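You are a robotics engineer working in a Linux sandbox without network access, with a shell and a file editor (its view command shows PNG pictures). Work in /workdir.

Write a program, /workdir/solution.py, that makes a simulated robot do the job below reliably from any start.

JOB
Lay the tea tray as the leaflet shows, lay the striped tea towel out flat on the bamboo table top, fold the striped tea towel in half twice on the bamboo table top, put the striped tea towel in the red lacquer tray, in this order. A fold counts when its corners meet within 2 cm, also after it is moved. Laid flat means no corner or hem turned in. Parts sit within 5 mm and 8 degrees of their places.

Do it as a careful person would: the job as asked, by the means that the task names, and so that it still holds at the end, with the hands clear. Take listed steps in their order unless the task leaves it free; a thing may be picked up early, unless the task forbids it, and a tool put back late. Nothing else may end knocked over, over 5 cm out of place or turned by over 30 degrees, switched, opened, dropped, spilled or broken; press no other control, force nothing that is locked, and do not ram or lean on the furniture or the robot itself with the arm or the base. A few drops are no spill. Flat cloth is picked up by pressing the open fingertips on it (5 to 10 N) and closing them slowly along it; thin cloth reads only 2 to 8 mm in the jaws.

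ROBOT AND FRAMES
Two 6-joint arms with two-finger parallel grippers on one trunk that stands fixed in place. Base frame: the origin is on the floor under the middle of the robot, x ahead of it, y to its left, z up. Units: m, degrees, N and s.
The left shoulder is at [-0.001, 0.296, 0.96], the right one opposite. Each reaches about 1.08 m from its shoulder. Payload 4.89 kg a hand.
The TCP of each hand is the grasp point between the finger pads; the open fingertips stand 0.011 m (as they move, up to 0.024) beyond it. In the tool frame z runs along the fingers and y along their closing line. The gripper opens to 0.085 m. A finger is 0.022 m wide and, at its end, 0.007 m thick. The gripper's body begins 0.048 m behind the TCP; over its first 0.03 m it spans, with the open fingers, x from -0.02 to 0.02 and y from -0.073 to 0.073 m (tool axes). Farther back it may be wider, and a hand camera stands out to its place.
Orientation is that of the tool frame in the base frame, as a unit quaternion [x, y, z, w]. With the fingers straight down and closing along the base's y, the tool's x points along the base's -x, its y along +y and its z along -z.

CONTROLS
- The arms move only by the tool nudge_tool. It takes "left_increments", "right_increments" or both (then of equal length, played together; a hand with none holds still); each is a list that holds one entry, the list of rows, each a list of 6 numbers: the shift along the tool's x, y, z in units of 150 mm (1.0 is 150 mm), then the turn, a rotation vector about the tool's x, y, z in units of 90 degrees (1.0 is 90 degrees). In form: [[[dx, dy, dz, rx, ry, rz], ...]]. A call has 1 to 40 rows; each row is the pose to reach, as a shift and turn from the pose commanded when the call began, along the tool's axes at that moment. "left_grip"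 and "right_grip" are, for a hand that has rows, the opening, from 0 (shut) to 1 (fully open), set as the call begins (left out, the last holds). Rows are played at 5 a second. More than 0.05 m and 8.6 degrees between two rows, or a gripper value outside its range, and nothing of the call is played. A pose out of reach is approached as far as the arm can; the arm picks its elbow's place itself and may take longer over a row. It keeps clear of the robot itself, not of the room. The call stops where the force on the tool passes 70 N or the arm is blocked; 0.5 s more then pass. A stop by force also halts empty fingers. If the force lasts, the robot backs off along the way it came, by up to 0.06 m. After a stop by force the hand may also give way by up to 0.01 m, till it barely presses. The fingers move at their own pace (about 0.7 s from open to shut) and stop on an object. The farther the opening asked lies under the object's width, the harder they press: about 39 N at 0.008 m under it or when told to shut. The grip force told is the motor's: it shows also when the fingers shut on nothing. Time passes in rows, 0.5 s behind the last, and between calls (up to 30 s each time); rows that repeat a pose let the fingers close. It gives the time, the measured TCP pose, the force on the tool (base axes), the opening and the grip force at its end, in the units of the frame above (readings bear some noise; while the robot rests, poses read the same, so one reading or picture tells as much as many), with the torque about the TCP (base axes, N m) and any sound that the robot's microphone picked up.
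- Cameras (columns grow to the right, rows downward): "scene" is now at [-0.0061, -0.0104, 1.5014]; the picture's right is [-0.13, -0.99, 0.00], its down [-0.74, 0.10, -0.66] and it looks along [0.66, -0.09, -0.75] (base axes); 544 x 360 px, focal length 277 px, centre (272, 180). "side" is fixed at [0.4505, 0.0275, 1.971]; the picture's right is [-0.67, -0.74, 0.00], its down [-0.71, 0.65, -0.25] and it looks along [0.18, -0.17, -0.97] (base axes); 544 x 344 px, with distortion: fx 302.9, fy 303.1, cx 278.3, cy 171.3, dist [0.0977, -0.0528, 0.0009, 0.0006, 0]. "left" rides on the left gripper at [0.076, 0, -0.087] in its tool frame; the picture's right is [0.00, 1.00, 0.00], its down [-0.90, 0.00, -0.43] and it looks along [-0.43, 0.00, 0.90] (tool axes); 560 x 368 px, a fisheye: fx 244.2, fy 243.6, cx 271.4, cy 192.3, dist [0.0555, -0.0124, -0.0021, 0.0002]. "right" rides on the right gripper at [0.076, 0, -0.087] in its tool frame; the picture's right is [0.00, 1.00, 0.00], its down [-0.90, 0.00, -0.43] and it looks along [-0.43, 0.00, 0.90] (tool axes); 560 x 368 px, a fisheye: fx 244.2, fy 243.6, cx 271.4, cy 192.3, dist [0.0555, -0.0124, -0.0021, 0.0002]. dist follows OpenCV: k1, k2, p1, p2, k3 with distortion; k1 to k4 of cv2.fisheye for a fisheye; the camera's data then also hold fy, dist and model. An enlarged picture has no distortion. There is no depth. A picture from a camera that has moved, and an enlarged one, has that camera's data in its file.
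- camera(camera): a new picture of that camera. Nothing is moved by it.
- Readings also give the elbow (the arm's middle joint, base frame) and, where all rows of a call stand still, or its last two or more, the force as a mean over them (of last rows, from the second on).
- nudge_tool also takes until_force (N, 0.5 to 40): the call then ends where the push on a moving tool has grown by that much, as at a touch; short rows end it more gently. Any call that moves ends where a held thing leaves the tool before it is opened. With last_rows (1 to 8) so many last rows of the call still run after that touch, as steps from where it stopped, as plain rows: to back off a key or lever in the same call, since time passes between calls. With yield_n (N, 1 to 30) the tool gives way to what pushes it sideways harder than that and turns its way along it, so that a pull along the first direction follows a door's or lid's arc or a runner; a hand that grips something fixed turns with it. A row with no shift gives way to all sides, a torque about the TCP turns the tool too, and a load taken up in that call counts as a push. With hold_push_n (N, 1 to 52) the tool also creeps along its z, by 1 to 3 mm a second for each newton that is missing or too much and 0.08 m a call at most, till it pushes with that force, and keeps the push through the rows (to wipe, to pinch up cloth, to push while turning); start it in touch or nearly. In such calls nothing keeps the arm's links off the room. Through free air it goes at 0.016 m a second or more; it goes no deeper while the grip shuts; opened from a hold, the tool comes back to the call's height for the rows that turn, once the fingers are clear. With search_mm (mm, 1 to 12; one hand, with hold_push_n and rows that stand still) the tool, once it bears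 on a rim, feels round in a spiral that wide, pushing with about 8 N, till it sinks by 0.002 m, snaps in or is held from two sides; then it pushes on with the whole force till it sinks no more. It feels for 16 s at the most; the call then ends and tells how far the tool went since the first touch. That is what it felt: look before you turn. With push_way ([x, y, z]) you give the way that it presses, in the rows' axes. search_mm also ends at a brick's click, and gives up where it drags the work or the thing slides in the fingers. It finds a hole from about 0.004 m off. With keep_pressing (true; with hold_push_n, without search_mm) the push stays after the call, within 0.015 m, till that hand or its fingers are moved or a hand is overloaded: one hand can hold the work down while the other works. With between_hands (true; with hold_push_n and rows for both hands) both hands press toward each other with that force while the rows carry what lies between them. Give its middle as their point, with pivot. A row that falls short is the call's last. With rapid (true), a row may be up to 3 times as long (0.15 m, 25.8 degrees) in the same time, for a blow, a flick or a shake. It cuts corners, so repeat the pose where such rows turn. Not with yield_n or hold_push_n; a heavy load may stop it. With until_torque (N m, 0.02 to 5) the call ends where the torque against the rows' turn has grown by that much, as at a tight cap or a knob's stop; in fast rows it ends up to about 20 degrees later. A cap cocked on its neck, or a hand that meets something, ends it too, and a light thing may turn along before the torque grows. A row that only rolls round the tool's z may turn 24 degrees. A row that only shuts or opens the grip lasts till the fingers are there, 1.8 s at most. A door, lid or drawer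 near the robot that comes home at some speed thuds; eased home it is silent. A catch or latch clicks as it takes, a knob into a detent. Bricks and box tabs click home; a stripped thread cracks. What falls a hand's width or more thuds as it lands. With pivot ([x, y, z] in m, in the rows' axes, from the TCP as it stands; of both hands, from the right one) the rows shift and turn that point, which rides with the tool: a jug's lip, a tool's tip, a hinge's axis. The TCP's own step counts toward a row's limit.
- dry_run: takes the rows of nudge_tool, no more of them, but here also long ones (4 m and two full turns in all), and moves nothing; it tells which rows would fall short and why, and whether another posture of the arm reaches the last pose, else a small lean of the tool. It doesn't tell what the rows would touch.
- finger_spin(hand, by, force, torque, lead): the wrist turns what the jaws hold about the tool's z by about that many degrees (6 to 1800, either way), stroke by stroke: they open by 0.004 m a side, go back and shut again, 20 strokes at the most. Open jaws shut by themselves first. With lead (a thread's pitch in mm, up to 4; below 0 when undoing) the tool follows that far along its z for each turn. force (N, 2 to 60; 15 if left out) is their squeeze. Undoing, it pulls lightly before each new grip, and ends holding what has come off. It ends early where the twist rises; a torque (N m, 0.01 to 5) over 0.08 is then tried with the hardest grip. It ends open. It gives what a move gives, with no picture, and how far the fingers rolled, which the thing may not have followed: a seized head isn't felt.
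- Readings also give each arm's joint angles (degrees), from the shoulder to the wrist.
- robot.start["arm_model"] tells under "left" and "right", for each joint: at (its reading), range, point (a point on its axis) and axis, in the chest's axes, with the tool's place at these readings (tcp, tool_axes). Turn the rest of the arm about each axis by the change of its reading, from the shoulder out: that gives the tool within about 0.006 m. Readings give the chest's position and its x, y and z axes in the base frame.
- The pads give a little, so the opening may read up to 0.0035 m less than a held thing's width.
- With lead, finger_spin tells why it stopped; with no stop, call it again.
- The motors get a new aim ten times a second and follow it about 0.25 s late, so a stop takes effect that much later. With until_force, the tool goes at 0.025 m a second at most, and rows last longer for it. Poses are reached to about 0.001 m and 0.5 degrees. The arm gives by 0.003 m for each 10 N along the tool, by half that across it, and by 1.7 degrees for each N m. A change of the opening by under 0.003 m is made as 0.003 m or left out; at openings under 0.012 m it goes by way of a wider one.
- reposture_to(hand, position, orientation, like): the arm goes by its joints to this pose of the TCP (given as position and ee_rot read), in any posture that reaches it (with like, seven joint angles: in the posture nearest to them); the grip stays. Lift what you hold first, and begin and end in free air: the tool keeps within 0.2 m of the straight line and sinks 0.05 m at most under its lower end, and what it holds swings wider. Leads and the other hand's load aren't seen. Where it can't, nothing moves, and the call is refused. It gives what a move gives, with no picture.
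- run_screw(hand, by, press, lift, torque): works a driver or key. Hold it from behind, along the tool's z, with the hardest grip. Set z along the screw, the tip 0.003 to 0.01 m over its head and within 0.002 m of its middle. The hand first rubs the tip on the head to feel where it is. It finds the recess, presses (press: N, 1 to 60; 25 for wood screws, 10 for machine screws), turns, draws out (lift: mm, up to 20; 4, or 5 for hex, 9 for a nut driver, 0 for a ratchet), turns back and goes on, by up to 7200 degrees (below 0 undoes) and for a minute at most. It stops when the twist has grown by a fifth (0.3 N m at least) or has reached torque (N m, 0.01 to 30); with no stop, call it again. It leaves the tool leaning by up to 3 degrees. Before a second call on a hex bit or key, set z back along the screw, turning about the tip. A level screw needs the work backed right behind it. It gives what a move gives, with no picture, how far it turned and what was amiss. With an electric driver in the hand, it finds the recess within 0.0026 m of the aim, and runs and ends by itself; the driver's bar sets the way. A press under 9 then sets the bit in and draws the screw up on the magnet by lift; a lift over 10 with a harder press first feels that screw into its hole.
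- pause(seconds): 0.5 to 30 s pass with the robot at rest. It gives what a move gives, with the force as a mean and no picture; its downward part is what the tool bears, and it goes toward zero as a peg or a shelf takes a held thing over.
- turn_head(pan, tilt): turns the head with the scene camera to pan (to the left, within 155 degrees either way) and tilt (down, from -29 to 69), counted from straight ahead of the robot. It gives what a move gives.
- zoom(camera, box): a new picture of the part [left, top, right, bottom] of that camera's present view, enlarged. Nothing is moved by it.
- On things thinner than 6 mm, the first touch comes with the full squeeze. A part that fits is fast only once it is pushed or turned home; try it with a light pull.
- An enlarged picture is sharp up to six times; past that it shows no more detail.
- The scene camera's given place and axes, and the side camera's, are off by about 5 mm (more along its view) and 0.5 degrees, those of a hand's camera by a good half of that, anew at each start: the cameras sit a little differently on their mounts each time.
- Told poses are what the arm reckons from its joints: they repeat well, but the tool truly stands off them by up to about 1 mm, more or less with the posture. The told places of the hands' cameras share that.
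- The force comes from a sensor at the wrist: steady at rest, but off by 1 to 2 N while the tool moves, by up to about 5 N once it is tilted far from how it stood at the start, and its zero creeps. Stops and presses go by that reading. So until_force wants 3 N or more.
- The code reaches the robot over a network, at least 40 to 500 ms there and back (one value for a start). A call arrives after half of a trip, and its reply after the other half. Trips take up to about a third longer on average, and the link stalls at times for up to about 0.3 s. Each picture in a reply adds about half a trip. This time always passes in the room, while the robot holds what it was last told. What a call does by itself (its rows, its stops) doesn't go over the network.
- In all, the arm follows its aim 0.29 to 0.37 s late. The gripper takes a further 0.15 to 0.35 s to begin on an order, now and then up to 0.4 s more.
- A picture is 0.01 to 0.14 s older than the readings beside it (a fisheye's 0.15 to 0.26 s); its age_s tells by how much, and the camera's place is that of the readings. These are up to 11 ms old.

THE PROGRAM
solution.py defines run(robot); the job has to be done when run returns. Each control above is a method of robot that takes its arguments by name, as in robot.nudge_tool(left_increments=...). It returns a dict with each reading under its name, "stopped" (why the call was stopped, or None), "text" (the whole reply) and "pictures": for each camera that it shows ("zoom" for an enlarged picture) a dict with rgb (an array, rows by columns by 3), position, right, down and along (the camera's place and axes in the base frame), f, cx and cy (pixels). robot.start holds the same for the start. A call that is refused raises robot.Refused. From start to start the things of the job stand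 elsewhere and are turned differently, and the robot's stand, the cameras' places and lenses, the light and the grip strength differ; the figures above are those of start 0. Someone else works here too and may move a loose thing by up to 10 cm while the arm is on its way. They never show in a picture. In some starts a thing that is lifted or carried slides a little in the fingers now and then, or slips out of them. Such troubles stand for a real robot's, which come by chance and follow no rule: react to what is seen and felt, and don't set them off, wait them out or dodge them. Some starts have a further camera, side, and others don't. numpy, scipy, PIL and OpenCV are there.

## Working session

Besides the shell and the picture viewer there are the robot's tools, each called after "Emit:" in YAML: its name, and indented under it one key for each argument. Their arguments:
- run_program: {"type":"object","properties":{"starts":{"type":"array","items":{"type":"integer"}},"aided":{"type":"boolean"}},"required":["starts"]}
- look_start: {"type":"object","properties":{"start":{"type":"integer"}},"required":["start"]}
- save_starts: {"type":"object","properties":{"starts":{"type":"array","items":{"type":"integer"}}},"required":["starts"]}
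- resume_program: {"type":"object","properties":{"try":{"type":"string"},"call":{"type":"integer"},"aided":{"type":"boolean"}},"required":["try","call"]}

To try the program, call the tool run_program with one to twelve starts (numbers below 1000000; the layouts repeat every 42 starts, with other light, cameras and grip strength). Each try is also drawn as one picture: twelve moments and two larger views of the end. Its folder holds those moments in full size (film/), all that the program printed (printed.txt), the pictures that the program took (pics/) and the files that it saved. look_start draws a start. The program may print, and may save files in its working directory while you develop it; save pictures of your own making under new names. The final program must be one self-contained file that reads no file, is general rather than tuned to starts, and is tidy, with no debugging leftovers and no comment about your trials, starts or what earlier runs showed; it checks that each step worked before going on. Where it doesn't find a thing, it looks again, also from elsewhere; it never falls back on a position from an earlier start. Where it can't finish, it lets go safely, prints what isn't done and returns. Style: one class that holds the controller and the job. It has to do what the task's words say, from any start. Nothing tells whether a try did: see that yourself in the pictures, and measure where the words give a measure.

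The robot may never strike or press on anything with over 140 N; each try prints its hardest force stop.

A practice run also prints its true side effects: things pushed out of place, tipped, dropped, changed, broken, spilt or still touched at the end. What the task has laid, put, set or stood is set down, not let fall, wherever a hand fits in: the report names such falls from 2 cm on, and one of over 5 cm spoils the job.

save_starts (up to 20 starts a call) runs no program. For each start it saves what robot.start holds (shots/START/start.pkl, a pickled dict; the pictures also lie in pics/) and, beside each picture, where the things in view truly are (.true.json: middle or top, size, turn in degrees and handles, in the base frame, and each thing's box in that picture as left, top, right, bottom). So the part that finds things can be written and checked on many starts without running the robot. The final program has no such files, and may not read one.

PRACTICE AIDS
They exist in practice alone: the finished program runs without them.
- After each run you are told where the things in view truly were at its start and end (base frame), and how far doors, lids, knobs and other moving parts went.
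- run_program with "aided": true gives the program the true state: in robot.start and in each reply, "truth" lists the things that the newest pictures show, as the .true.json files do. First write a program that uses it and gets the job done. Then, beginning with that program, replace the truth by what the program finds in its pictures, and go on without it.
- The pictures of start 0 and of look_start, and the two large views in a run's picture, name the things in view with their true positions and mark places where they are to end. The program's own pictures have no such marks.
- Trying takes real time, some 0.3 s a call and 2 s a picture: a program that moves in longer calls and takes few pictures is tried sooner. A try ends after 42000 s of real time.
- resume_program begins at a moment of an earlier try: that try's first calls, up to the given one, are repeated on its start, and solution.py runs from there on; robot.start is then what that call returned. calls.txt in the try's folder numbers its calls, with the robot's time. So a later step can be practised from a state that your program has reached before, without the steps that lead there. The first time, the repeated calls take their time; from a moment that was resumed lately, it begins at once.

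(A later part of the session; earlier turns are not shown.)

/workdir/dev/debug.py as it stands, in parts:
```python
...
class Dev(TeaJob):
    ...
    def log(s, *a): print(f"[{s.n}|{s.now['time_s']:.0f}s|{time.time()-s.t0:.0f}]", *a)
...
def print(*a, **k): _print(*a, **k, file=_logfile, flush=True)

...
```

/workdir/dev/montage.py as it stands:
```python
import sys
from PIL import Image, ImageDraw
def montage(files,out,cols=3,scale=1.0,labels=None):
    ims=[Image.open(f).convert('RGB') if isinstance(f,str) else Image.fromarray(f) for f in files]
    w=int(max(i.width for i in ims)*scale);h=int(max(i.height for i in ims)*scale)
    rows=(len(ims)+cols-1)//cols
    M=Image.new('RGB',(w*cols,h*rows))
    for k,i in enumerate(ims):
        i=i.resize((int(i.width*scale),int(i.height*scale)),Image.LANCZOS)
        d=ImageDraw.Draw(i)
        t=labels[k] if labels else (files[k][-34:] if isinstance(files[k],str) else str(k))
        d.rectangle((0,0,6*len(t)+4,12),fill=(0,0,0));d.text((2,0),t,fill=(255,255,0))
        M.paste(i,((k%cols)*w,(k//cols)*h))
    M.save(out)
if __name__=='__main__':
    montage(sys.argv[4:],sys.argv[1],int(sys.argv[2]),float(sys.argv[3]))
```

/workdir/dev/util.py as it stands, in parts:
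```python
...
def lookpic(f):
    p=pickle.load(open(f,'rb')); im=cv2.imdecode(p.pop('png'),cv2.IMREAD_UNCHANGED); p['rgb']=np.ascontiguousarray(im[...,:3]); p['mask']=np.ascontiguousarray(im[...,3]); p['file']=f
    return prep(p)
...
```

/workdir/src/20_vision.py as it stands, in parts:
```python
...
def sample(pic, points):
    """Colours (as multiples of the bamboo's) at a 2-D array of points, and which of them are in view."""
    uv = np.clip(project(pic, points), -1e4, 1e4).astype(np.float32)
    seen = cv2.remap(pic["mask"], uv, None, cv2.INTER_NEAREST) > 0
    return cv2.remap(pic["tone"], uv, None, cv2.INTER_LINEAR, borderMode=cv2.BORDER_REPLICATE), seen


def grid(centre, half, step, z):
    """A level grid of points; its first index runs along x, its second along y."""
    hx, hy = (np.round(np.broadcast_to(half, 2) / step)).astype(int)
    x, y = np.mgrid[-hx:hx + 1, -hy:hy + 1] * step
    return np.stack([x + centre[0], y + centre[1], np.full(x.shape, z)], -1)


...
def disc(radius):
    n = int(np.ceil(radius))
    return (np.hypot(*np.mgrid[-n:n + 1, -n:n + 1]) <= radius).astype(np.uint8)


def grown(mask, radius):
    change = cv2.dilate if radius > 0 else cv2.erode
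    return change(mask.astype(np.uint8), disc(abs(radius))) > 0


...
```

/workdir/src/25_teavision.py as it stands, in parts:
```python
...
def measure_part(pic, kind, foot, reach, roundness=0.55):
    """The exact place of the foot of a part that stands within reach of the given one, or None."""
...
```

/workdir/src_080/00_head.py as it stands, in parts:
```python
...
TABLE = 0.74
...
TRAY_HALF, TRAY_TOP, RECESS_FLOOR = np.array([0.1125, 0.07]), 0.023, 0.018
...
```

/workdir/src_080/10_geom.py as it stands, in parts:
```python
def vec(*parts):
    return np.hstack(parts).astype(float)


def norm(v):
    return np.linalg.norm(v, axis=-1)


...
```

View /workdir/view/m.jpg

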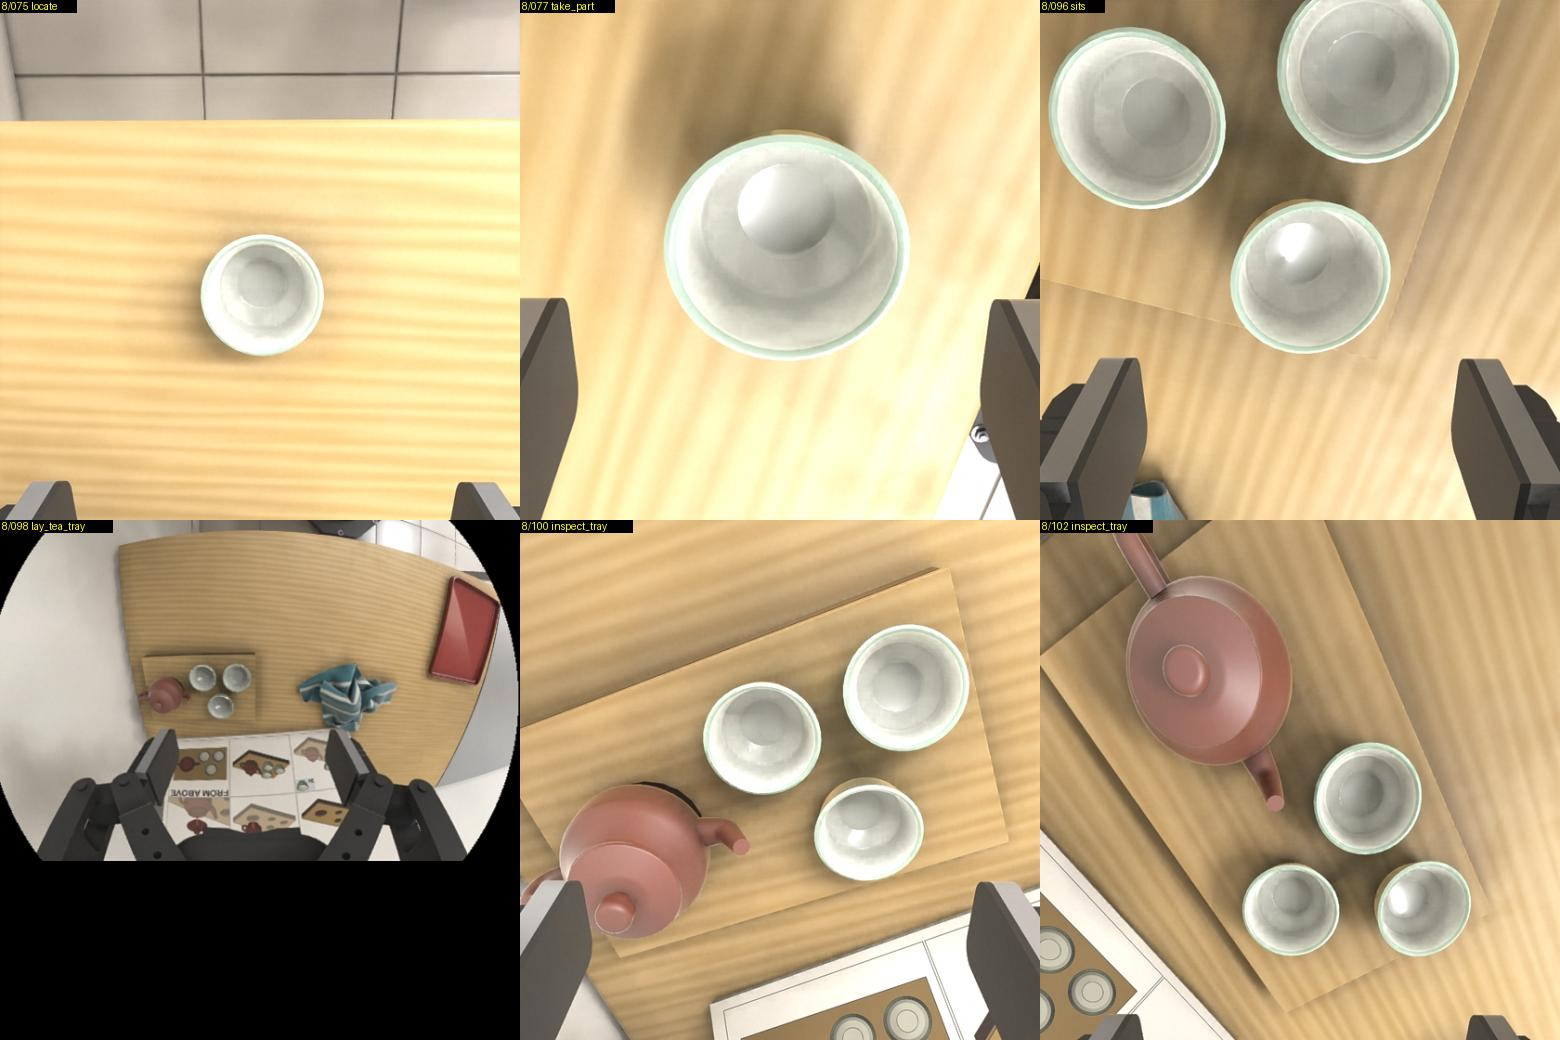

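```bash
cd /workdir && cat dev/t72.py && python3 dev/t72.py 2>&1 | tail -60; cat src/20_vision.py
```

```text
import glob,re,ast,numpy as np
n=0; runs=0
for d in sorted(glob.glob('runs/0[4-8][0-9]_start*')):
    try: L=open(d+'/log.txt').read().split('\n')
    except: continue
    if not any('take_part' in l for l in L) or '076' in d: continue
    runs+=1; out=[]; hs=[]; odd=False
    for l in L:
        m=re.match(r'\[(\d+)\|\d+s\|(\d+)\] (\w+) (.*)',l)
        if not m: continue
        c,name,rest=int(m[1]),m[3],m[4]
        if name=='lower_part':
            a,h=rest.split(' -> '); hs.append(round(1000*(float(h)-ast.literal_eval(a)[0][2]),1))
        if name=='take_part':
            a,r=rest.split(' -> '); a=ast.literal_eval(a); out.append(f"{a[0][0].upper()}@{c}"+('' if a[1][2]<.75 else '^')+('' if r=='True' else '!')); odd|=a[1][2]>.75 or r!='True'
        if name=='set_part_down':
            a,r=rest.split(' -> '); a=ast.literal_eval(a); n+=1
            out.append(('t' if a[1][2]<.785 else '')+(str(hs) if len(hs)>1 or hs[0]<-2 else '.')+('' if r=='True' else '!')); odd|=len(hs)>1 or r!='True' or hs[0]<-2; hs=[]
        if name=='locate' and rest.endswith('None'): out.append('loc?'); odd=True
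        if name=='inspect_tray': out.append('i')
        if name=='lay_tea_tray': break
    if odd: print(d[5:],*out)
print(runs,n)
044_start17 T@20 . L@35 . C@50 . C@62! i C@77 . C@92 . i
044_start21 T@20 i T@36 i T@52^ t[5.3, 4.9, 4.8, 4.4, 4.5, 4.3] i T@81^! i T@96 i T@112 . L@127 . C@142 . C@157 . C@172 . i
044_start22 T@20 . L@35 . C@50 . C@65 . C@80 [5.1, 0.2] i
044_start26 T@20 . L@35 . C@50! i C@65 . C@80 . C@95 . i
044_start30 T@20 . L@35 . C@50 . C@62! i C@77 . C@92 . i
049_start0 T@20 . L@35! i L@50 . C@65 . C@80 [5.4, 5.7, 0.6] i C@103^ t. i C@121 . C@136 . i
052_start12 T@17! i T@32 . L@47 . C@62 . C@77 . C@92 . i
052_start13 T@20 [2.3, 2.2, 6.5, 7.2, 6.7, 1.9] L@45! i L@60 . C@75 . C@90 . C@105 . i
052_start16 T@20 . L@35 . C@50 . C@65 . C@80 [2.4, 3.6, 2.8, 4.5, 4.5, 2.2] i
052_start31 T@20 . L@35! i L@50 . C@65 . C@80 [5.9, 6.0, 5.9, 5.9, 5.8, 5.7] i C@109^ t. i C@127 . C@142 . i
052_start8 T@17! i T@32 . L@47 . C@62 . C@77 . i C@96 . i
053_start44 T@17! i T@32 . L@47 . C@62 . C@77 . C@92 . i
053_start45 T@20 . L@35 . C@50 . C@62! i C@77 . C@92 .
053_start46 T@20 . L@35 . C@50 . C@65 . C@80 . i loc? i
053_start47 T@20 t. i T@38^! i T@53 . L@65! i L@80 [3.1, 3.2, 4.3, 2.3, 5.4]! i C@106 . C@121 . C@136 . i
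053_start56 T@20 . L@35 . C@50 . C@62! i C@77 . C@92 . i
053_start57 T@20 . L@32! i T@47^ t[4.7, 4.9, 4.9, 4.7, 4.8, 4.8] i T@75 . L@90 . C@106 . C@121 . C@136 . i
059_start110 T@20 . L@35 . C@47! i C@62 . C@77 . C@92 . i
059_start168 T@20 [2.0, 2.1, 4.7, 7.1, 4.9, 1.8] L@45 . C@60 . C@75 . C@87! i C@99! i C@114 . i
059_start179 T@20 . L@35! i T@50^ t[5.4, 5.3, 5.4, 5.2, 5.4, 5.2] i T@78 [12.9, 16.9, 12.6, 17.2, 17.4, 12.6] L@103 . C@118 . C@133 . C@148 . i
059_start199 T@20 . L@35! i L@50 . C@65 . C@80 . C@95 . i
065_start111 T@20 . L@35! i L@50 . C@65 . C@80 . C@95 . i
065_start112 T@20 . L@35 . C@50 . C@65 . C@80! i C@95 . i
065_start87 T@17! i T@32 [9.6, 9.2, 9.4, 14.1, 14.5, 9.4] i T@61^ t[5.0, 5.1, 5.2, 4.9, 5.0, 4.8] i T@90 . L@106 . C@121 . C@136 . C@151 . i
065_start91 T@20 . L@35 . C@47! i C@62 . C@77 . C@92 . i
065_start95 T@17! i T@32 . L@47 . C@62 . C@77 . C@92 . i
066_start257 T@20 t. i T@38 [4.3, 3.9, 6.9, 8.9, 7.0, 3.9] L@63 . C@78 . C@93 . C@108 . i
066_start265 T@20 [3.0, 3.1, 5.9, 10.8, 8.2, 5.7] L@45 . C@60 . C@75 . C@90! i C@105 . i
067_start294 T@20 . L@35 . C@50 . C@65 [3.0, 3.0, 4.0, 4.7, 4.2, -0.3] C@90 . i
067_start296 T@20 . L@35 . C@50 . C@65! i C@80 . C@95 . i
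067_start299 T@20 t. i T@35! i T@50 . L@65 . C@80 . C@95 . C@110 .
067_start300 T@17! i T@32 t. i T@50 . L@66 [5.3, 0.0] C@83 . C@98 . C@113 . i
067_start318 T@20 . L@35 . C@50 . C@65 . C@80 . i loc? i loc? i loc? i L@131^ t. i L@149 . i
067_start320 T@20 . L@35 . C@50 . C@65 . C@80! i C@95 . i
067_start324 T@20 . L@32! i L@47 . C@62 . C@77 [5.5, 5.9, 0.7] i C@100 . i
068_start337 T@17! i T@32 . L@47 . C@62 . C@77 . C@92 . i
068_start339 T@20 . L@35 . C@50 . C@65 . C@77! i C@94 . i
068_start345 T@20 i T@36^ . i T@55 . L@71 . C@86 . C@101 . C@116 . i
068_start349 T@17! i T@32 . L@47 . C@62 . C@77 . C@92 . i
068_start358 T@17! i T@32 . L@47 . C@62 . C@77 . C@92 . i
069_start381 T@20 . L@35 . C@50 . C@65 . C@80 [4.7, 0.2] i
069_start383 T@20 t. i T@38^! i T@53 . L@68 . C@83 . C@98 . C@113 .
069_start391 T@20 . L@35! i L@50 . C@65 . C@80 . C@95 . i
069_start400 T@20 . L@35 . C@50 [2.7, 3.0, 3.2, 3.2, 3.5, 0.2] C@75 . C@90! i C@105 . i
069_start405 T@20 . L@35! i L@50 . C@65 . C@80 . C@95 . i
074_start464 T@17! i T@32 i T@48 . L@63 . C@78 . C@93 . C@108 . i
074_start478 T@20 . L@35 . C@50! i C@65 . C@80 . C@95 . i
074_start479 T@17! i T@32 . L@47 . C@62 . C@77 . C@92 . i
074_start489 T@20 . L@35! i L@50! i i i i i i loc? i
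079_start515 T@17! i T@32 . L@47 . C@62 . C@77 . C@92 . i
079_start534 T@17! i T@32 . L@47 . C@62 . C@77 . C@92 . i
082_start549 T@20 [2.9, 2.5, 2.8, 7.4, 6.5, 2.7] L@45! i L@60 . C@75 . C@90 . C@105 . i
082_start551 T@20 t. i T@38^! i T@53 . L@68 . C@83 . C@98 . C@113 . i
082_start554 T@20 . L@35 . C@50 . C@62! i C@77 . C@92 . i
082_start565 T@20 . L@35 . C@50 [3.3, 3.5, 4.3, 3.6, 4.5, 3.6] i C@81 [20.7, 26.4, 24.9, 21.4, 24.0, 26.1] i C@112 i loc? i loc? i loc? i loc? i loc? i loc?
083_start21 T@20 . L@35 . C@50 . C@62! i C@79 . C@94 . i
083_start8 T@20 . L@35 . C@50 . C@65 . C@80 [2.7, 3.6, 2.7, 4.0, 4.0, 2.4] i
161 829


def project(pic, points):
    """Pixels at which a picture shows points of the base frame."""
    d = np.asarray(points, float) - pic["position"]
    x, y, z = d @ pic["right"], d @ pic["down"], d @ pic["along"]
    if pic.get("model") == "fisheye":
        r = np.maximum(np.hypot(x, y), 1e-9)
        t = np.minimum(np.arctan2(r, z), 1.5)
        scale = t * (1 + sum(k * t ** (2 * i + 2) for i, k in enumerate(pic["dist"]))) / r
    else:
        scale = 1 / np.maximum(z, 1e-3)
    return np.stack([pic["cx"] + pic["f"] * x * scale,
                     pic["cy"] + pic.get("fy", pic["f"]) * y * scale], -1) - 0.5


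def finger_blocks(opening):
    """The fingers and the palm as convex blocks of points, in the tool's axes."""
    sections = finger_sections(opening)
    blocks = [[(a * (x + 0.001), side * y, z + 0.002) for z, x, y0, y1 in pair
               for a in (-1, 1) for y in (y0 - 0.003, y1 + 0.004)]
              for side in (-1, 1) for pair in zip(sections, sections[1:])]
    blocks.append([(x, y, z) for x in (-0.032, 0.034) for y in (-0.04, 0.04) for z in (-0.056, -0.08)])
    return np.array(blocks)


def unhidden(pic, blocks):
    """Mask of the pixels that show the room and not one of the convex blocks."""
    mask = np.ones(pic["rgb"].shape[:2], np.uint8)
    if pic.get("model") == "fisheye":
        mask = cv2.circle(mask * 0, (int(pic["cx"]), int(pic["cy"])), int(1.08 * pic["f"]), 1, -1)
    for block in blocks:
        pixels = np.clip(project(pic, block), -1e4, 1e4)
        cv2.fillConvexPoly(mask, cv2.convexHull(pixels.astype(np.int32)), 0)
    return mask


def wood_colour(rgb, mask):
    """The bamboo's colour in a picture: the reference for all other colours in it."""
    c = rgb[::3, ::3][mask[::3, ::3] > 0].astype(np.float32) + 1
    r, g, b = c.T
    wood = (r > 70) & (g / r > 0.6) & ((g / r < 0.95) | (r > GLARE)) & (b / g < 0.8)
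    clear = wood & (r < GLARE)
    if clear.sum() < 50:
        return np.median(c[wood] if wood.any() else c, axis=0)
    return np.median(c[clear] / b[clear, None], axis=0) * np.median(b[wood])


def toned(rgb, mask):
    """A picture's colours as multiples of the bamboo's. Overexposed bamboo gets its own colour back."""
    tone = (rgb.astype(np.float32) + 1) / wood_colour(rgb, mask)
    green, blue = hues(tone)
    glaring = (rgb[..., 0] > GLARE) & (green > -0.03) & (blue < np.interp(rgb[..., 1], (GLARE - 5, GLARE + 7), (0.15, 0.29)))
    tone[glaring] = tone[glaring, 2:]
    return tone


def sample(pic, points):
    """Colours (as multiples of the bamboo's) at a 2-D array of points, and which of them are in view."""
    uv = np.clip(project(pic, points), -1e4, 1e4).astype(np.float32)
    seen = cv2.remap(pic["mask"], uv, None, cv2.INTER_NEAREST) > 0
    return cv2.remap(pic["tone"], uv, None, cv2.INTER_LINEAR, borderMode=cv2.BORDER_REPLICATE), seen


def grid(centre, half, step, z):
    """A level grid of points; its first index runs along x, its second along y."""
    hx, hy = (np.round(np.broadcast_to(half, 2) / step)).astype(int)
    x, y = np.mgrid[-hx:hx + 1, -hy:hy + 1] * step
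    return np.stack([x + centre[0], y + centre[1], np.full(x.shape, z)], -1)


def remounted(pic, mount):
    """The picture with its camera shifted (m) and turned (rad) in the camera's own axes."""
    C = np.stack([pic["right"], pic["down"], pic["along"]], 1)
    right, below, along = (C @ cv2.Rodrigues(mount[3:])[0]).T
    return {**pic, "position": pic["position"] + C @ mount[:3], "right": right, "down": below, "along": along}


def hues(tone):
    """How much greener than red, and how much bluer than green, a colour is than the bamboo."""
    light = np.log(tone + 0.02)
    return light[..., 1] - light[..., 0], light[..., 2] - light[..., 1]


def clay_share(tone):
    green, blue = hues(tone)
    return np.clip((0.5 * blue - green) / 0.22, 0, 1)


def materials(tone):
    green, blue = hues(tone)
    return {"wood": (np.abs(green) < 0.09) & (blue + green < 0.22) & (blue < 0.16),
            "pale": (green > 0.09) & (green < 0.3) & (blue + green > 0.26),
            "teal": (green > 0.31) & (blue > 0.2),
            "clay": (0.5 * blue - green > 0.12) & (green < -0.04),
            "red": green < -0.2}


def disc(radius):
    n = int(np.ceil(radius))
    return (np.hypot(*np.mgrid[-n:n + 1, -n:n + 1]) <= radius).astype(np.uint8)


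def grown(mask, radius):
    change = cv2.dilate if radius > 0 else cv2.erode
    return change(mask.astype(np.uint8), disc(abs(radius))) > 0


def largest(mask, weight=None):
    """The connected part of a mask with the most pixels, or the most weight."""
    labels, count = ndimage.label(mask)
    sums = np.bincount(labels[mask if weight is None else mask & weight], minlength=count + 1)
    return (labels == sums.argmax()) & mask


def round_spots(mask, points, radius, least, allowed=True):
    """Middles of the round patches of that radius in a mask, the clearest first."""
    step = points[1, 0, 0] - points[0, 0, 0]
    kernels = [disc(r / step).astype(np.float32) for r in (0.9 * radius, radius + 0.004, radius + 0.011)]
    inner, near, far = (cv2.filter2D(mask.astype(np.float32), -1, k) for k in kernels)
    score = (inner / kernels[0].sum() - 0.8 * (far - near) / (kernels[2].sum() - kernels[1].sum())) * allowed
    spots = []
    while score.max() > least:
        spots.append(points.reshape(-1, 3)[score.argmax()])
        score[norm(points - spots[-1]) < 1.7 * radius] = 0
    return spots


def fit_ring(pic, guess, radius, shade, reach=0.012, roundness=0.55):
    """Finds a level ring across which shade(colour) rises outward: its middle and its radius, or None.
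    Its roundness is the share of it that has to lie on a circle."""
    step = 0.0005
    points = grid(guess, radius + reach + 0.003, step, guess[2])
    tone, seen = sample(pic, points)
    slopes = np.array(np.gradient(cv2.GaussianBlur(shade(tone), (0, 0), 1.2))) * seen
    slopes /= np.hypot(*slopes) + np.percentile(np.hypot(*slopes), 90) + 1e-6
    n = int(radius / step) + 5
    way = np.mgrid[-n:n + 1, -n:n + 1] * step / radius
    band = np.exp(-((np.hypot(*way) - 1) * radius / 0.0008) ** 2)
    votes = sum(cv2.filter2D(s, -1, w * band) for s, w in zip(slopes, way))
    centre = points.reshape(-1, 3)[np.argmax(np.where(norm(points - guess) < reach, votes, -np.inf))]

    rays, radii = towards(np.arange(0, 360, 3)), radius + np.arange(-0.003, 0.003, 0.0001)
    tone, seen = sample(pic, centre + radii[:, None] * np.c_[rays, np.zeros(len(rays))][:, None])
    rise = ndimage.gaussian_filter(shade(tone), (0.7, 3), order=(0, 1), mode=("wrap", "nearest"))
    usable = seen.all(1) & (rise.max(1) > 0.25 * np.percentile(rise.max(1), 80))
    if usable.mean() < 0.35:
        return None
    A, found = np.c_[rays, np.ones(len(rays))][usable], radii[rise.argmax(1)][usable]
    fit = vec(0, 0, np.median(found))
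    for width in (0.001, 0.0006, 0.0004, 0.0003, 0.0003):
        weight = 1 / (1 + ((found - A @ fit) / width) ** 2)
        fit = np.linalg.lstsq(A * weight[:, None], found * weight, rcond=None)[0]
    if np.sum(np.abs(found - A @ fit) < 0.0005) < max(0.3 * len(rays), roundness * seen.all(1).sum()):
        return None
    return centre + vec(fit[:2], 0), fit[2]
```

```bash
cd /workdir && cat > dev/t76.py <<'E'
exec(open('/workdir/dev/util.py').read())
from multiprocessing import Pool
cv2.setNumThreads(1)
def round_edge(pic, top, radius, width, reach, blur=1.0, pc=85):
    step=0.0004
    points = grid(top, radius+reach+0.004, step, top[2])
    tone, seen = sample(pic, points)
    gx, gy = np.gradient(cv2.GaussianBlur(np.log(tone.sum(-1)), (0, 0), blur))
    edges = ((gx + 1j * gy) * grown(seen, -2)) ** 2
    edges /= np.abs(edges) + np.percentile(np.abs(edges), pc) + 1e-12
    n=int((radius+width)/step)+2
    x, y = np.mgrid[-n:n+1, -n:n+1] * step
    band = np.abs(np.hypot(x, y) - radius) < width
    kernel = band * np.exp(2j * np.arctan2(y, x)) / band.sum()
    votes = cv2.filter2D(edges.real, -1, kernel.real) + cv2.filter2D(edges.imag, -1, kernel.imag)
    votes *= norm(points - top) < reach
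    return points.reshape(-1, 3)[votes.argmax()], votes.max()
if __name__=='__main__':
    rows=[]
    for d in ['083_start5','083_start21','082_start546','082_start575']:
        for f in sorted(glob.glob(f'runs/{d}/look*.pkl')):
            p=pickle.load(open(f,'rb'))
            if p['tag'] not in('inspect_tray','sits') or p.get('model')=='fisheye': continue
            cups=[t for t in p['truth'].get('small tea cup',[]) if t['centre'][2]>.77 and t['tilt']<2]
            if not cups: continue
            p=lookpic(f)
            for t in cups:
                foot=measure_part(p,'cup',vec(t['centre'][:2],TABLE+RECESS_FLOOR),.008)
                if foot is None: continue
                R=np.arange(.008,.016,.0004); res=[round_edge(p,foot+.006*Z,r,.0005,.006,pc=50) for r in R]
                k=np.argmax([r[1] for r in res]); e=p['position']-foot-.006*Z; off=(res[k][0]-foot)[:2]
                s=e[:2]/e[2]
                print(f[5:],p['tag'],R[k].round(4),round(res[k][1],2),(off*1000).round(1),s.round(2),'dh',round(-1000*off@s/(s@s),1))
E
python3 dev/t76.py
```

```text
083_start5/look074.pkl sits 0.0112 0.62 [0.4 0.4] [-0.29 -0.15] dh 1.6
083_start5/look089.pkl sits 0.0112 0.54 [ 0.8 -0.4] [-0.42  0.13] dh 2.0
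083_start5/look089.pkl sits 0.0088 0.41 [ 3.2 -2. ] [-0.74 -0.04] dh 4.2
083_start5/look104.pkl sits 0.0088 0.35 [ 4.  -0.4] [-0.24  0.57] dh 3.1
083_start5/look104.pkl sits 0.0152 0.44 [-2.   3.6] [-0.23  0.25] dh -11.7
083_start5/look104.pkl sits 0.0108 0.32 [ 0.8 -1.6] [-0.53  0.41] dh 2.4
083_start5/look108.pkl inspect_tray 0.0112 0.5 [ 0.4 -0.4] [-0.29  0.14] dh 1.6
083_start5/look108.pkl inspect_tray 0.0112 0.71 [0.4 0.4] [-0.29 -0.12] dh 1.7
083_start5/look108.pkl inspect_tray 0.0124 0.57 [-0.4  0.4] [-0.53  0.01] dh -0.8
083_start5/look110.pkl inspect_tray 0.0116 0.52 [0.  0.4] [ 0.03 -0.17] dh 2.3
083_start5/look110.pkl inspect_tray 0.0144 0.48 [ 2.4 -1.2] [ 0.03 -0.43] dh -3.2
083_start5/look110.pkl inspect_tray 0.0116 0.55 [0.  0.8] [-0.21 -0.3 ] dh 1.8
083_start21/look056.pkl sits 0.0112 0.69 [0.4 0.4] [-0.27 -0.16] dh 1.7
083_start21/look068.pkl inspect_tray 0.0124 0.53 [-0.4  0.4] [-0.53  0.  ] dh -0.8
083_start21/look070.pkl inspect_tray 0.0116 0.56 [0.  0.8] [-0.19 -0.3 ] dh 1.9
083_start21/look085.pkl sits 0.0088 0.36 [ 2.8 -2.4] [-0.73 -0.05] dh 3.6
083_start21/look085.pkl sits 0.0152 0.43 [-2.8  2. ] [-0.42  0.11] dh -7.5
083_start21/look100.pkl sits 0.0112 0.42 [ 0.8 -1.2] [-0.47  0.44] dh 2.2
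083_start21/look100.pkl sits 0.0112 0.51 [ 0.4 -0.4] [-0.17  0.29] dh 1.6
083_start21/look100.pkl sits 0.0112 0.36 [ 0.  -1.2] [-0.17  0.59] dh 1.9
083_start21/look104.pkl inspect_tray 0.0124 0.5 [0.  0.4] [-0.53  0.01] dh -0.0
083_start21/look104.pkl inspect_tray 0.0112 0.61 [0.4 0.4] [-0.29 -0.12] dh 1.7
083_start21/look104.pkl inspect_tray 0.0156 0.45 [-2.8  3.2] [-0.29  0.13] dh -12.0
083_start21/look106.pkl inspect_tray 0.0116 0.58 [-0.4  0.8] [-0.19 -0.3 ] dh 1.3
083_start21/look106.pkl inspect_tray 0.0152 0.47 [ 1.6 -2.8] [ 0.05 -0.42] dh -7.0
083_start21/look106.pkl inspect_tray 0.0116 0.49 [-0.4  0.4] [ 0.05 -0.17] dh 2.8
082_start546/look090.pkl inspect_tray 0.0112 0.56 [-0.4  0.4] [-0.05 -0.13] dh 1.5
082_start546/look090.pkl inspect_tray 0.0112 0.57 [-0.4 -0.4] [-0.05  0.12] dh 1.6
082_start546/look090.pkl inspect_tray 0.0116 0.6 [0.  0.4] [-0.28  0.  ] dh -0.0
082_start546/look092.pkl inspect_tray 0.0156 0.48 [ 2.4 -2.4] [ 0.02 -0.41] dh -6.1
082_start546/look092.pkl inspect_tray 0.0116 0.54 [-0.4  0.8] [ 0.02 -0.16] dh 5.1
082_start546/look092.pkl inspect_tray 0.0116 0.62 [0.  0.8] [-0.21 -0.28] dh 1.8
082_start546/look296.pkl inspect_tray 0.0116 0.62 [-0.4  0.4] [-0.06 -0.12] dh 1.5
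082_start546/look296.pkl inspect_tray 0.0112 0.55 [-0.4 -0.4] [-0.06  0.12] dh 1.5
082_start546/look296.pkl inspect_tray 0.012 0.65 [0.  0.8] [-0.28  0.  ] dh -0.0
082_start546/look298.pkl inspect_tray 0.012 0.5 [-0.8  1.2] [ 0.03 -0.42] dh 3.0
082_start546/look298.pkl inspect_tray 0.0116 0.55 [-0.4  0.8] [ 0.03 -0.17] dh 5.0
082_start546/look298.pkl inspect_tray 0.0116 0.66 [0.  0.8] [-0.2  -0.29] dh 1.8
082_start575/look090.pkl inspect_tray 0.0116 0.62 [-0.4  0.8] [-0.05 -0.15] dh 4.0
082_start575/look090.pkl inspect_tray 0.0112 0.5 [-0.4  0. ] [-0.04  0.08] dh -2.0
082_start575/look090.pkl inspect_tray 0.0116 0.69 [0.  0.4] [-0.27 -0.04] dh 0.2
082_start575/look092.pkl inspect_tray 0.0156 0.51 [ 2.4 -2.8] [ 0.02 -0.4 ] dh -7.2
082_start575/look092.pkl inspect_tray 0.0116 0.5 [-0.4  0.8] [ 0.03 -0.17] dh 5.0
082_start575/look092.pkl inspect_tray 0.0112 0.68 [0.  0.4] [-0.21 -0.28] dh 0.9
082_start575/look334.pkl inspect_tray 0.0112 0.62 [-0.4  0.4] [-0.05 -0.15] dh 1.6
082_start575/look334.pkl inspect_tray 0.0112 0.52 [-0.8 -0.4] [-0.04  0.08] dh -0.3
082_start575/look334.pkl inspect_tray 0.0112 0.68 [0.  0.4] [-0.28 -0.04] dh 0.2
082_start575/look336.pkl inspect_tray 0.0152 0.51 [ 1.2 -3.2] [ 0.02 -0.4 ] dh -8.0
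082_start575/look336.pkl inspect_tray 0.0116 0.51 [-0.8  0.4] [ 0.02 -0.17] dh 3.0
082_start575/look336.pkl inspect_tray 0.0116 0.67 [-0.4  0.8] [-0.21 -0.28] dh 1.1
```

```bash
cd /workdir && cat > dev/t77.py <<'E'
exec(open('/workdir/dev/t76.py').read().split("if __name__")[0])
V=[(.0113,.0005,1.0,50),(.0113,.0005,1.0,85),(.0113,.0008,1.0,70),(.0113,.0005,.7,70)]
def one(d):
    R=[]
    for f in sorted(glob.glob(d+'/look*.pkl')):
        try: p=pickle.load(open(f,'rb'))
        except Exception: continue
        if p['tag'] not in('inspect_tray','lay_tea_tray','sits') or p.get('model')=='fisheye': continue
        cups=[t for t in p['truth'].get('small tea cup',[]) if .77<t['centre'][2]<.785 and t['tilt']<20]
        if not cups: continue
        p=lookpic(f)
        for t in cups:
            g=vec(t['centre'][:2],TABLE+RECESS_FLOOR); foot=measure_part(p,'cup',g,.008)
            if foot is None:
                if t['tilt']>3: print('unmeasured',f,t['tilt'])
                continue
            e=p['position']-foot-.033*Z
            o=[]
            for r,w,b,pc in V:
                c,v=round_edge(p,foot+.0077*Z,r,w,.008,b,pc); o+=[1000*norm((c-foot)[:2]),v]
            R.append((f[5:],p['tag'],t['tilt'],np.degrees(np.arctan2(norm(e[:2]),e[2])),*o))
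    return R
R=sum(Pool(8).map(one,sorted(glob.glob('runs/0[4-8][0-9]_start*'))),[])
pickle.dump(R,open('view/disc.pkl','wb'))
for r in R:
    if r[2]>3: print(r[0],r[1],r[2],np.array(r[3:]).round(2))
U=np.array([r[3:] for r in R if r[2]<=3],float)
for lo,hi in((0,12),(12,20),(20,27),(27,33),(33,60)):
    W=U[(U[:,0]>=lo)&(U[:,0]<hi)]; print(lo,hi,len(W),'share>2.5mm',(W[:,1::2]>2.5).mean(0).round(3),'p99',np.percentile(W[:,1::2],99,axis=0).round(1),'votes p1,p50',np.percentile(W[:,2::2],[1,50],axis=0).round(2).tolist())
E
time python3 dev/t77.py
```

```text
unmeasured runs/052_start16/look102.pkl 12
unmeasured runs/052_start31/look096.pkl 11
unmeasured runs/052_start31/look102.pkl 11
unmeasured runs/052_start8/look083.pkl 11
unmeasured runs/083_start8/look096.pkl 11
unmeasured runs/083_start8/look102.pkl 11
unmeasured runs/082_start565/look066.pkl 11
unmeasured runs/082_start565/look072.pkl 11
unmeasured runs/082_start565/look097.pkl 13
unmeasured runs/082_start565/look101.pkl 13
unmeasured runs/082_start565/look103.pkl 13
052_start16/look096.pkl lay_tea_tray 12 [21.65  3.62  0.56  3.62  0.31  3.62  0.43  3.62  0.46]
052_start16/look100.pkl inspect_tray 12 [8.77 4.8  0.73 4.8  0.47 4.8  0.56 4.8  0.63]
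052_start31/look100.pkl inspect_tray 11 [5.88 4.   0.38 4.4  0.25 4.   0.29 4.4  0.34]
052_start8/look087.pkl inspect_tray 11 [6.43 4.47 0.51 4.82 0.26 4.47 0.36 4.82 0.4 ]
052_start8/look089.pkl inspect_tray 11 [11.19  4.02  0.53  4.02  0.26  4.08  0.35  4.02  0.4 ]
052_start8/look102.pkl lay_tea_tray 11 [6.09 4.8  0.43 4.8  0.19 4.82 0.26 4.8  0.33]
052_start8/look106.pkl inspect_tray 11 [6.33 4.95 0.48 4.82 0.25 4.87 0.35 4.82 0.37]
052_start8/look108.pkl inspect_tray 11 [11.11  4.02  0.54  4.02  0.25  4.08  0.36  4.02  0.4 ]
052_start8/look276.pkl inspect_tray 11 [6.3  4.56 0.5  4.82 0.26 4.87 0.37 4.82 0.39]
052_start8/look278.pkl inspect_tray 11 [10.72  4.02  0.54  4.02  0.27  4.08  0.36  4.02  0.4 ]
082_start565/look070.pkl inspect_tray 11 [18.05  3.2   0.57  3.2   0.36  3.2   0.46  3.2   0.48]
083_start8/look100.pkl inspect_tray 11 [18.79  5.2   0.38  5.22  0.22  5.22  0.28  5.22  0.33]
0 12 797 share>2.5mm [0.    0.016 0.    0.   ] p99 [0.9 7.7 0.9 0.9] votes p1,p50 [[0.36, 0.14, 0.23, 0.25], [0.48, 0.27, 0.34, 0.39]]
12 20 483 share>2.5mm [0.017 0.124 0.041 0.033] p99 [6.8 7.9 7.9 7.7] votes p1,p50 [[0.29, 0.17, 0.21, 0.22], [0.58, 0.29, 0.4, 0.45]]
20 27 806 share>2.5mm [0.2   0.464 0.28  0.182] p99 [7.3 8.  7.7 7.3] votes p1,p50 [[0.37, 0.2, 0.26, 0.28], [0.54, 0.26, 0.37, 0.41]]
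27 33 119 share>2.5mm [0.    0.084 0.008 0.   ] p99 [0.4 7.7 0.6 0.4] votes p1,p50 [[0.4, 0.2, 0.26, 0.32], [0.51, 0.29, 0.39, 0.44]]
33 60 352 share>2.5mm [0.438 0.588 0.523 0.477] p99 [8. 8. 8. 8.] votes p1,p50 [[0.17, 0.14, 0.14, 0.14], [0.31, 0.21, 0.25, 0.26]]
real	0m31.963s
user	0m58.304s
sys	0m3.530s
```

```bash
cd /workdir && sed -i 's/^V=.*/V=[.008,.0015,.002]/; s/for r,w,b,pc in V:/for reach in V:/; s/c,v=round_edge(p,foot+.0077\*Z,r,w,.008,b,pc)/c,v=round_edge(p,foot+.0077*Z,.0113,.0005,reach,1.0,50)/' dev/t77.py && cat >> dev/t77.py <<'E'
for lo,hi in((0,12),(12,20),(20,27),(27,33),(33,60)):
    W=U[(U[:,0]>=lo)&(U[:,0]<hi)]; print(lo,hi,'near vote',np.percentile(W[:,4],[0,1,5,50]).round(2),'ratio',np.percentile(W[:,4]/W[:,2],[0,1,5,50]).round(2))
E
python3 dev/t77.py | grep -v unmeas
```

```text
052_start16/look096.pkl lay_tea_tray 12 [21.65  3.62  0.56  1.44  0.15  2.    0.21]
052_start16/look100.pkl inspect_tray 12 [8.77 4.8  0.73 1.44 0.14 1.65 0.18]
052_start31/look100.pkl inspect_tray 11 [5.88 4.   0.38 1.2  0.14 1.6  0.17]
052_start8/look087.pkl inspect_tray 11 [6.43 4.47 0.51 1.2  0.21 1.6  0.24]
052_start8/look089.pkl inspect_tray 11 [11.19  4.02  0.53  1.2   0.29  1.6   0.33]
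052_start8/look102.pkl lay_tea_tray 11 [6.09 4.8  0.43 1.26 0.11 1.65 0.14]
052_start8/look106.pkl inspect_tray 11 [6.33 4.95 0.48 1.2  0.23 1.6  0.27]
052_start8/look108.pkl inspect_tray 11 [11.11  4.02  0.54  1.2   0.32  1.6   0.38]
052_start8/look276.pkl inspect_tray 11 [6.3  4.56 0.5  1.26 0.23 1.65 0.27]
052_start8/look278.pkl inspect_tray 11 [10.72  4.02  0.54  1.26  0.28  1.65  0.33]
082_start565/look070.pkl inspect_tray 11 [18.05  3.2   0.57  1.44  0.27  1.79  0.35]
083_start8/look100.pkl inspect_tray 11 [18.79  5.2   0.38  1.2   0.11  1.6   0.12]
0 12 797 share>2.5mm [0. 0. 0.] p99 [0.9 1.1 1.1] votes p1,p50 [[0.36, 0.37, 0.37], [0.48, 0.53, 0.53]]
12 20 483 share>2.5mm [0.017 0.    0.   ] p99 [6.8 1.4 1.6] votes p1,p50 [[0.29, 0.32, 0.32], [0.58, 0.62, 0.62]]
20 27 806 share>2.5mm [0.2 0.  0. ] p99 [7.3 1.4 2. ] votes p1,p50 [[0.37, 0.34, 0.34], [0.54, 0.58, 0.58]]
27 33 119 share>2.5mm [0. 0. 0.] p99 [0.4 0.5 0.5] votes p1,p50 [[0.4, 0.41, 0.41], [0.51, 0.53, 0.53]]
33 60 352 share>2.5mm [0.438 0.006 0.006] p99 [8.  1.4 1.8] votes p1,p50 [[0.17, 0.02, 0.02], [0.31, 0.3, 0.3]]
0 12 near vote [0.33 0.37 0.4  0.53] ratio [1.01 1.03 1.04 1.09]
12 20 near vote [0.27 0.32 0.43 0.62] ratio [0.9  1.01 1.03 1.08]
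20 27 near vote [0.29 0.34 0.37 0.58] ratio [0.71 0.77 0.86 1.06]
27 33 near vote [0.41 0.41 0.45 0.53] ratio [1.01 1.01 1.01 1.03]
33 60 near vote [0.   0.02 0.06 0.3 ] ratio [0.   0.08 0.27 0.98]
```

```bash
cd /workdir && diff -r src_080 src; cat dev/ed.py
```

```text
diff -r src_080/20_vision.py src/20_vision.py
129,130c129,131
< def fit_ring(pic, guess, radius, shade, reach=0.012):
<     """Finds a level ring across which shade(colour) rises outward: its middle and its radius, or None."""
---
> def fit_ring(pic, guess, radius, shade, reach=0.012, roundness=0.55):
>     """Finds a level ring across which shade(colour) rises outward: its middle and its radius, or None.
>     Its roundness is the share of it that has to lie on a circle."""
153c154
<     if np.sum(np.abs(found - A @ fit) < 0.0005) < max(0.3 * len(rays), 0.55 * seen.all(1).sum()):
---
>     if np.sum(np.abs(found - A @ fit) < 0.0005) < max(0.3 * len(rays), roundness * seen.all(1).sum()):
diff -r src_080/25_teavision.py src/25_teavision.py
125c125
< def measure_part(pic, kind, foot, reach):
---
> def measure_part(pic, kind, foot, reach, roundness=0.55):
132c132
<     ring = fit_ring(pic, foot + height * Z, radius, shade, reach)
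---
>     ring = fit_ring(pic, foot + height * Z, radius, shade, reach, roundness)
133a134,139
> 
> 
> def upright_cup(pic, foot):
>     """The exact foot of a cup that is seen to stand upright, or None. A leaning one shows only when seen aslant."""
>     sight = pic["position"] - foot - PARTS["cup"]["height"] * Z
>     return measure_part(pic, "cup", foot, 0.008, 0.68) if norm(sight[:2]) > 0.28 * sight[2] else None
diff -r src_080/50_tea.py src/50_tea.py
52c52
<     def view_tray(self, tray, yaw):
---
>     def view_tray(self, tray, yaw, ahead=0.03):
54c54
<         self.travel({"right": self.leaned("right", spot + vec(0.03 * towards(yaw), 0.15), yaw)}, grip=OPEN)
---
>         self.travel({"right": self.leaned("right", spot + vec(ahead * towards(yaw), 0.15), yaw)}, grip=OPEN)
114,115c114
<             astray = len(self.seated) == len(PLACES) and self.loose_parts(wide)
<             if misses or astray or rough is None or tray_shift(rough, self.tray) > 0.009:
---
>             if misses or len(self.seated) == len(PLACES) or rough is None or tray_shift(rough, self.tray) > 0.009:
142c141
<         pics = [self.view_tray(rough, yaw) for yaw in (-20, 60)]
---
>         pics = [self.view_tray(rough, -20, ahead=-0.035), self.view_tray(rough, 60)]
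161c160,161
<         """A loose part for a place: its foot, its spout's heading if it has one, and the things round it."""
---
>         """A loose part for a place: its foot, its spout's heading if it has one, and the things round it.
>         A cup that leans on the tray can't be measured exactly, but it has to go before another one comes."""
165c165,167
<         for rough in sorted(loose, key=lambda foot: norm(foot[:2] - self.tray[:2])) + [self.place(slot)]:
---
>         loose.sort(key=lambda foot: norm(foot[:2] - self.tray[:2]))
>         loose.insert(0 if attempt and kind == "cup" else len(loose), self.place(slot))
>         for rough in loose:
169a172,173
>             if foot is None and kind == "cup" and self.over_tea_tray(rough):
>                 foot = next((p for k, p in self.loose_parts(near) if k == kind and norm(p - rough) < 0.025), None)
189c193,194
<         foot, play = measure_part(pic, kind, place, 0.008), max(PARTS[kind]["play"], 0.0036)
---
>         foot = upright_cup(pic, place) if kind == "cup" else measure_part(pic, kind, place, 0.008)
>         play = max(PARTS[kind]["play"], 0.0036)
def sub(f,a,b,new):
    f='/workdir/src/'+f; s=open(f).read(); i=s.index(a); j=s.index(b,i) if b else len(s); open(f,'w').write(s[:i]+new+s[j:])
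def rep(f,a,b):
    f='/workdir/src/'+f; s=open(f).read(); assert s.count(a)==1,(a,s.count(a)); open(f,'w').write(s.replace(a,b))
```

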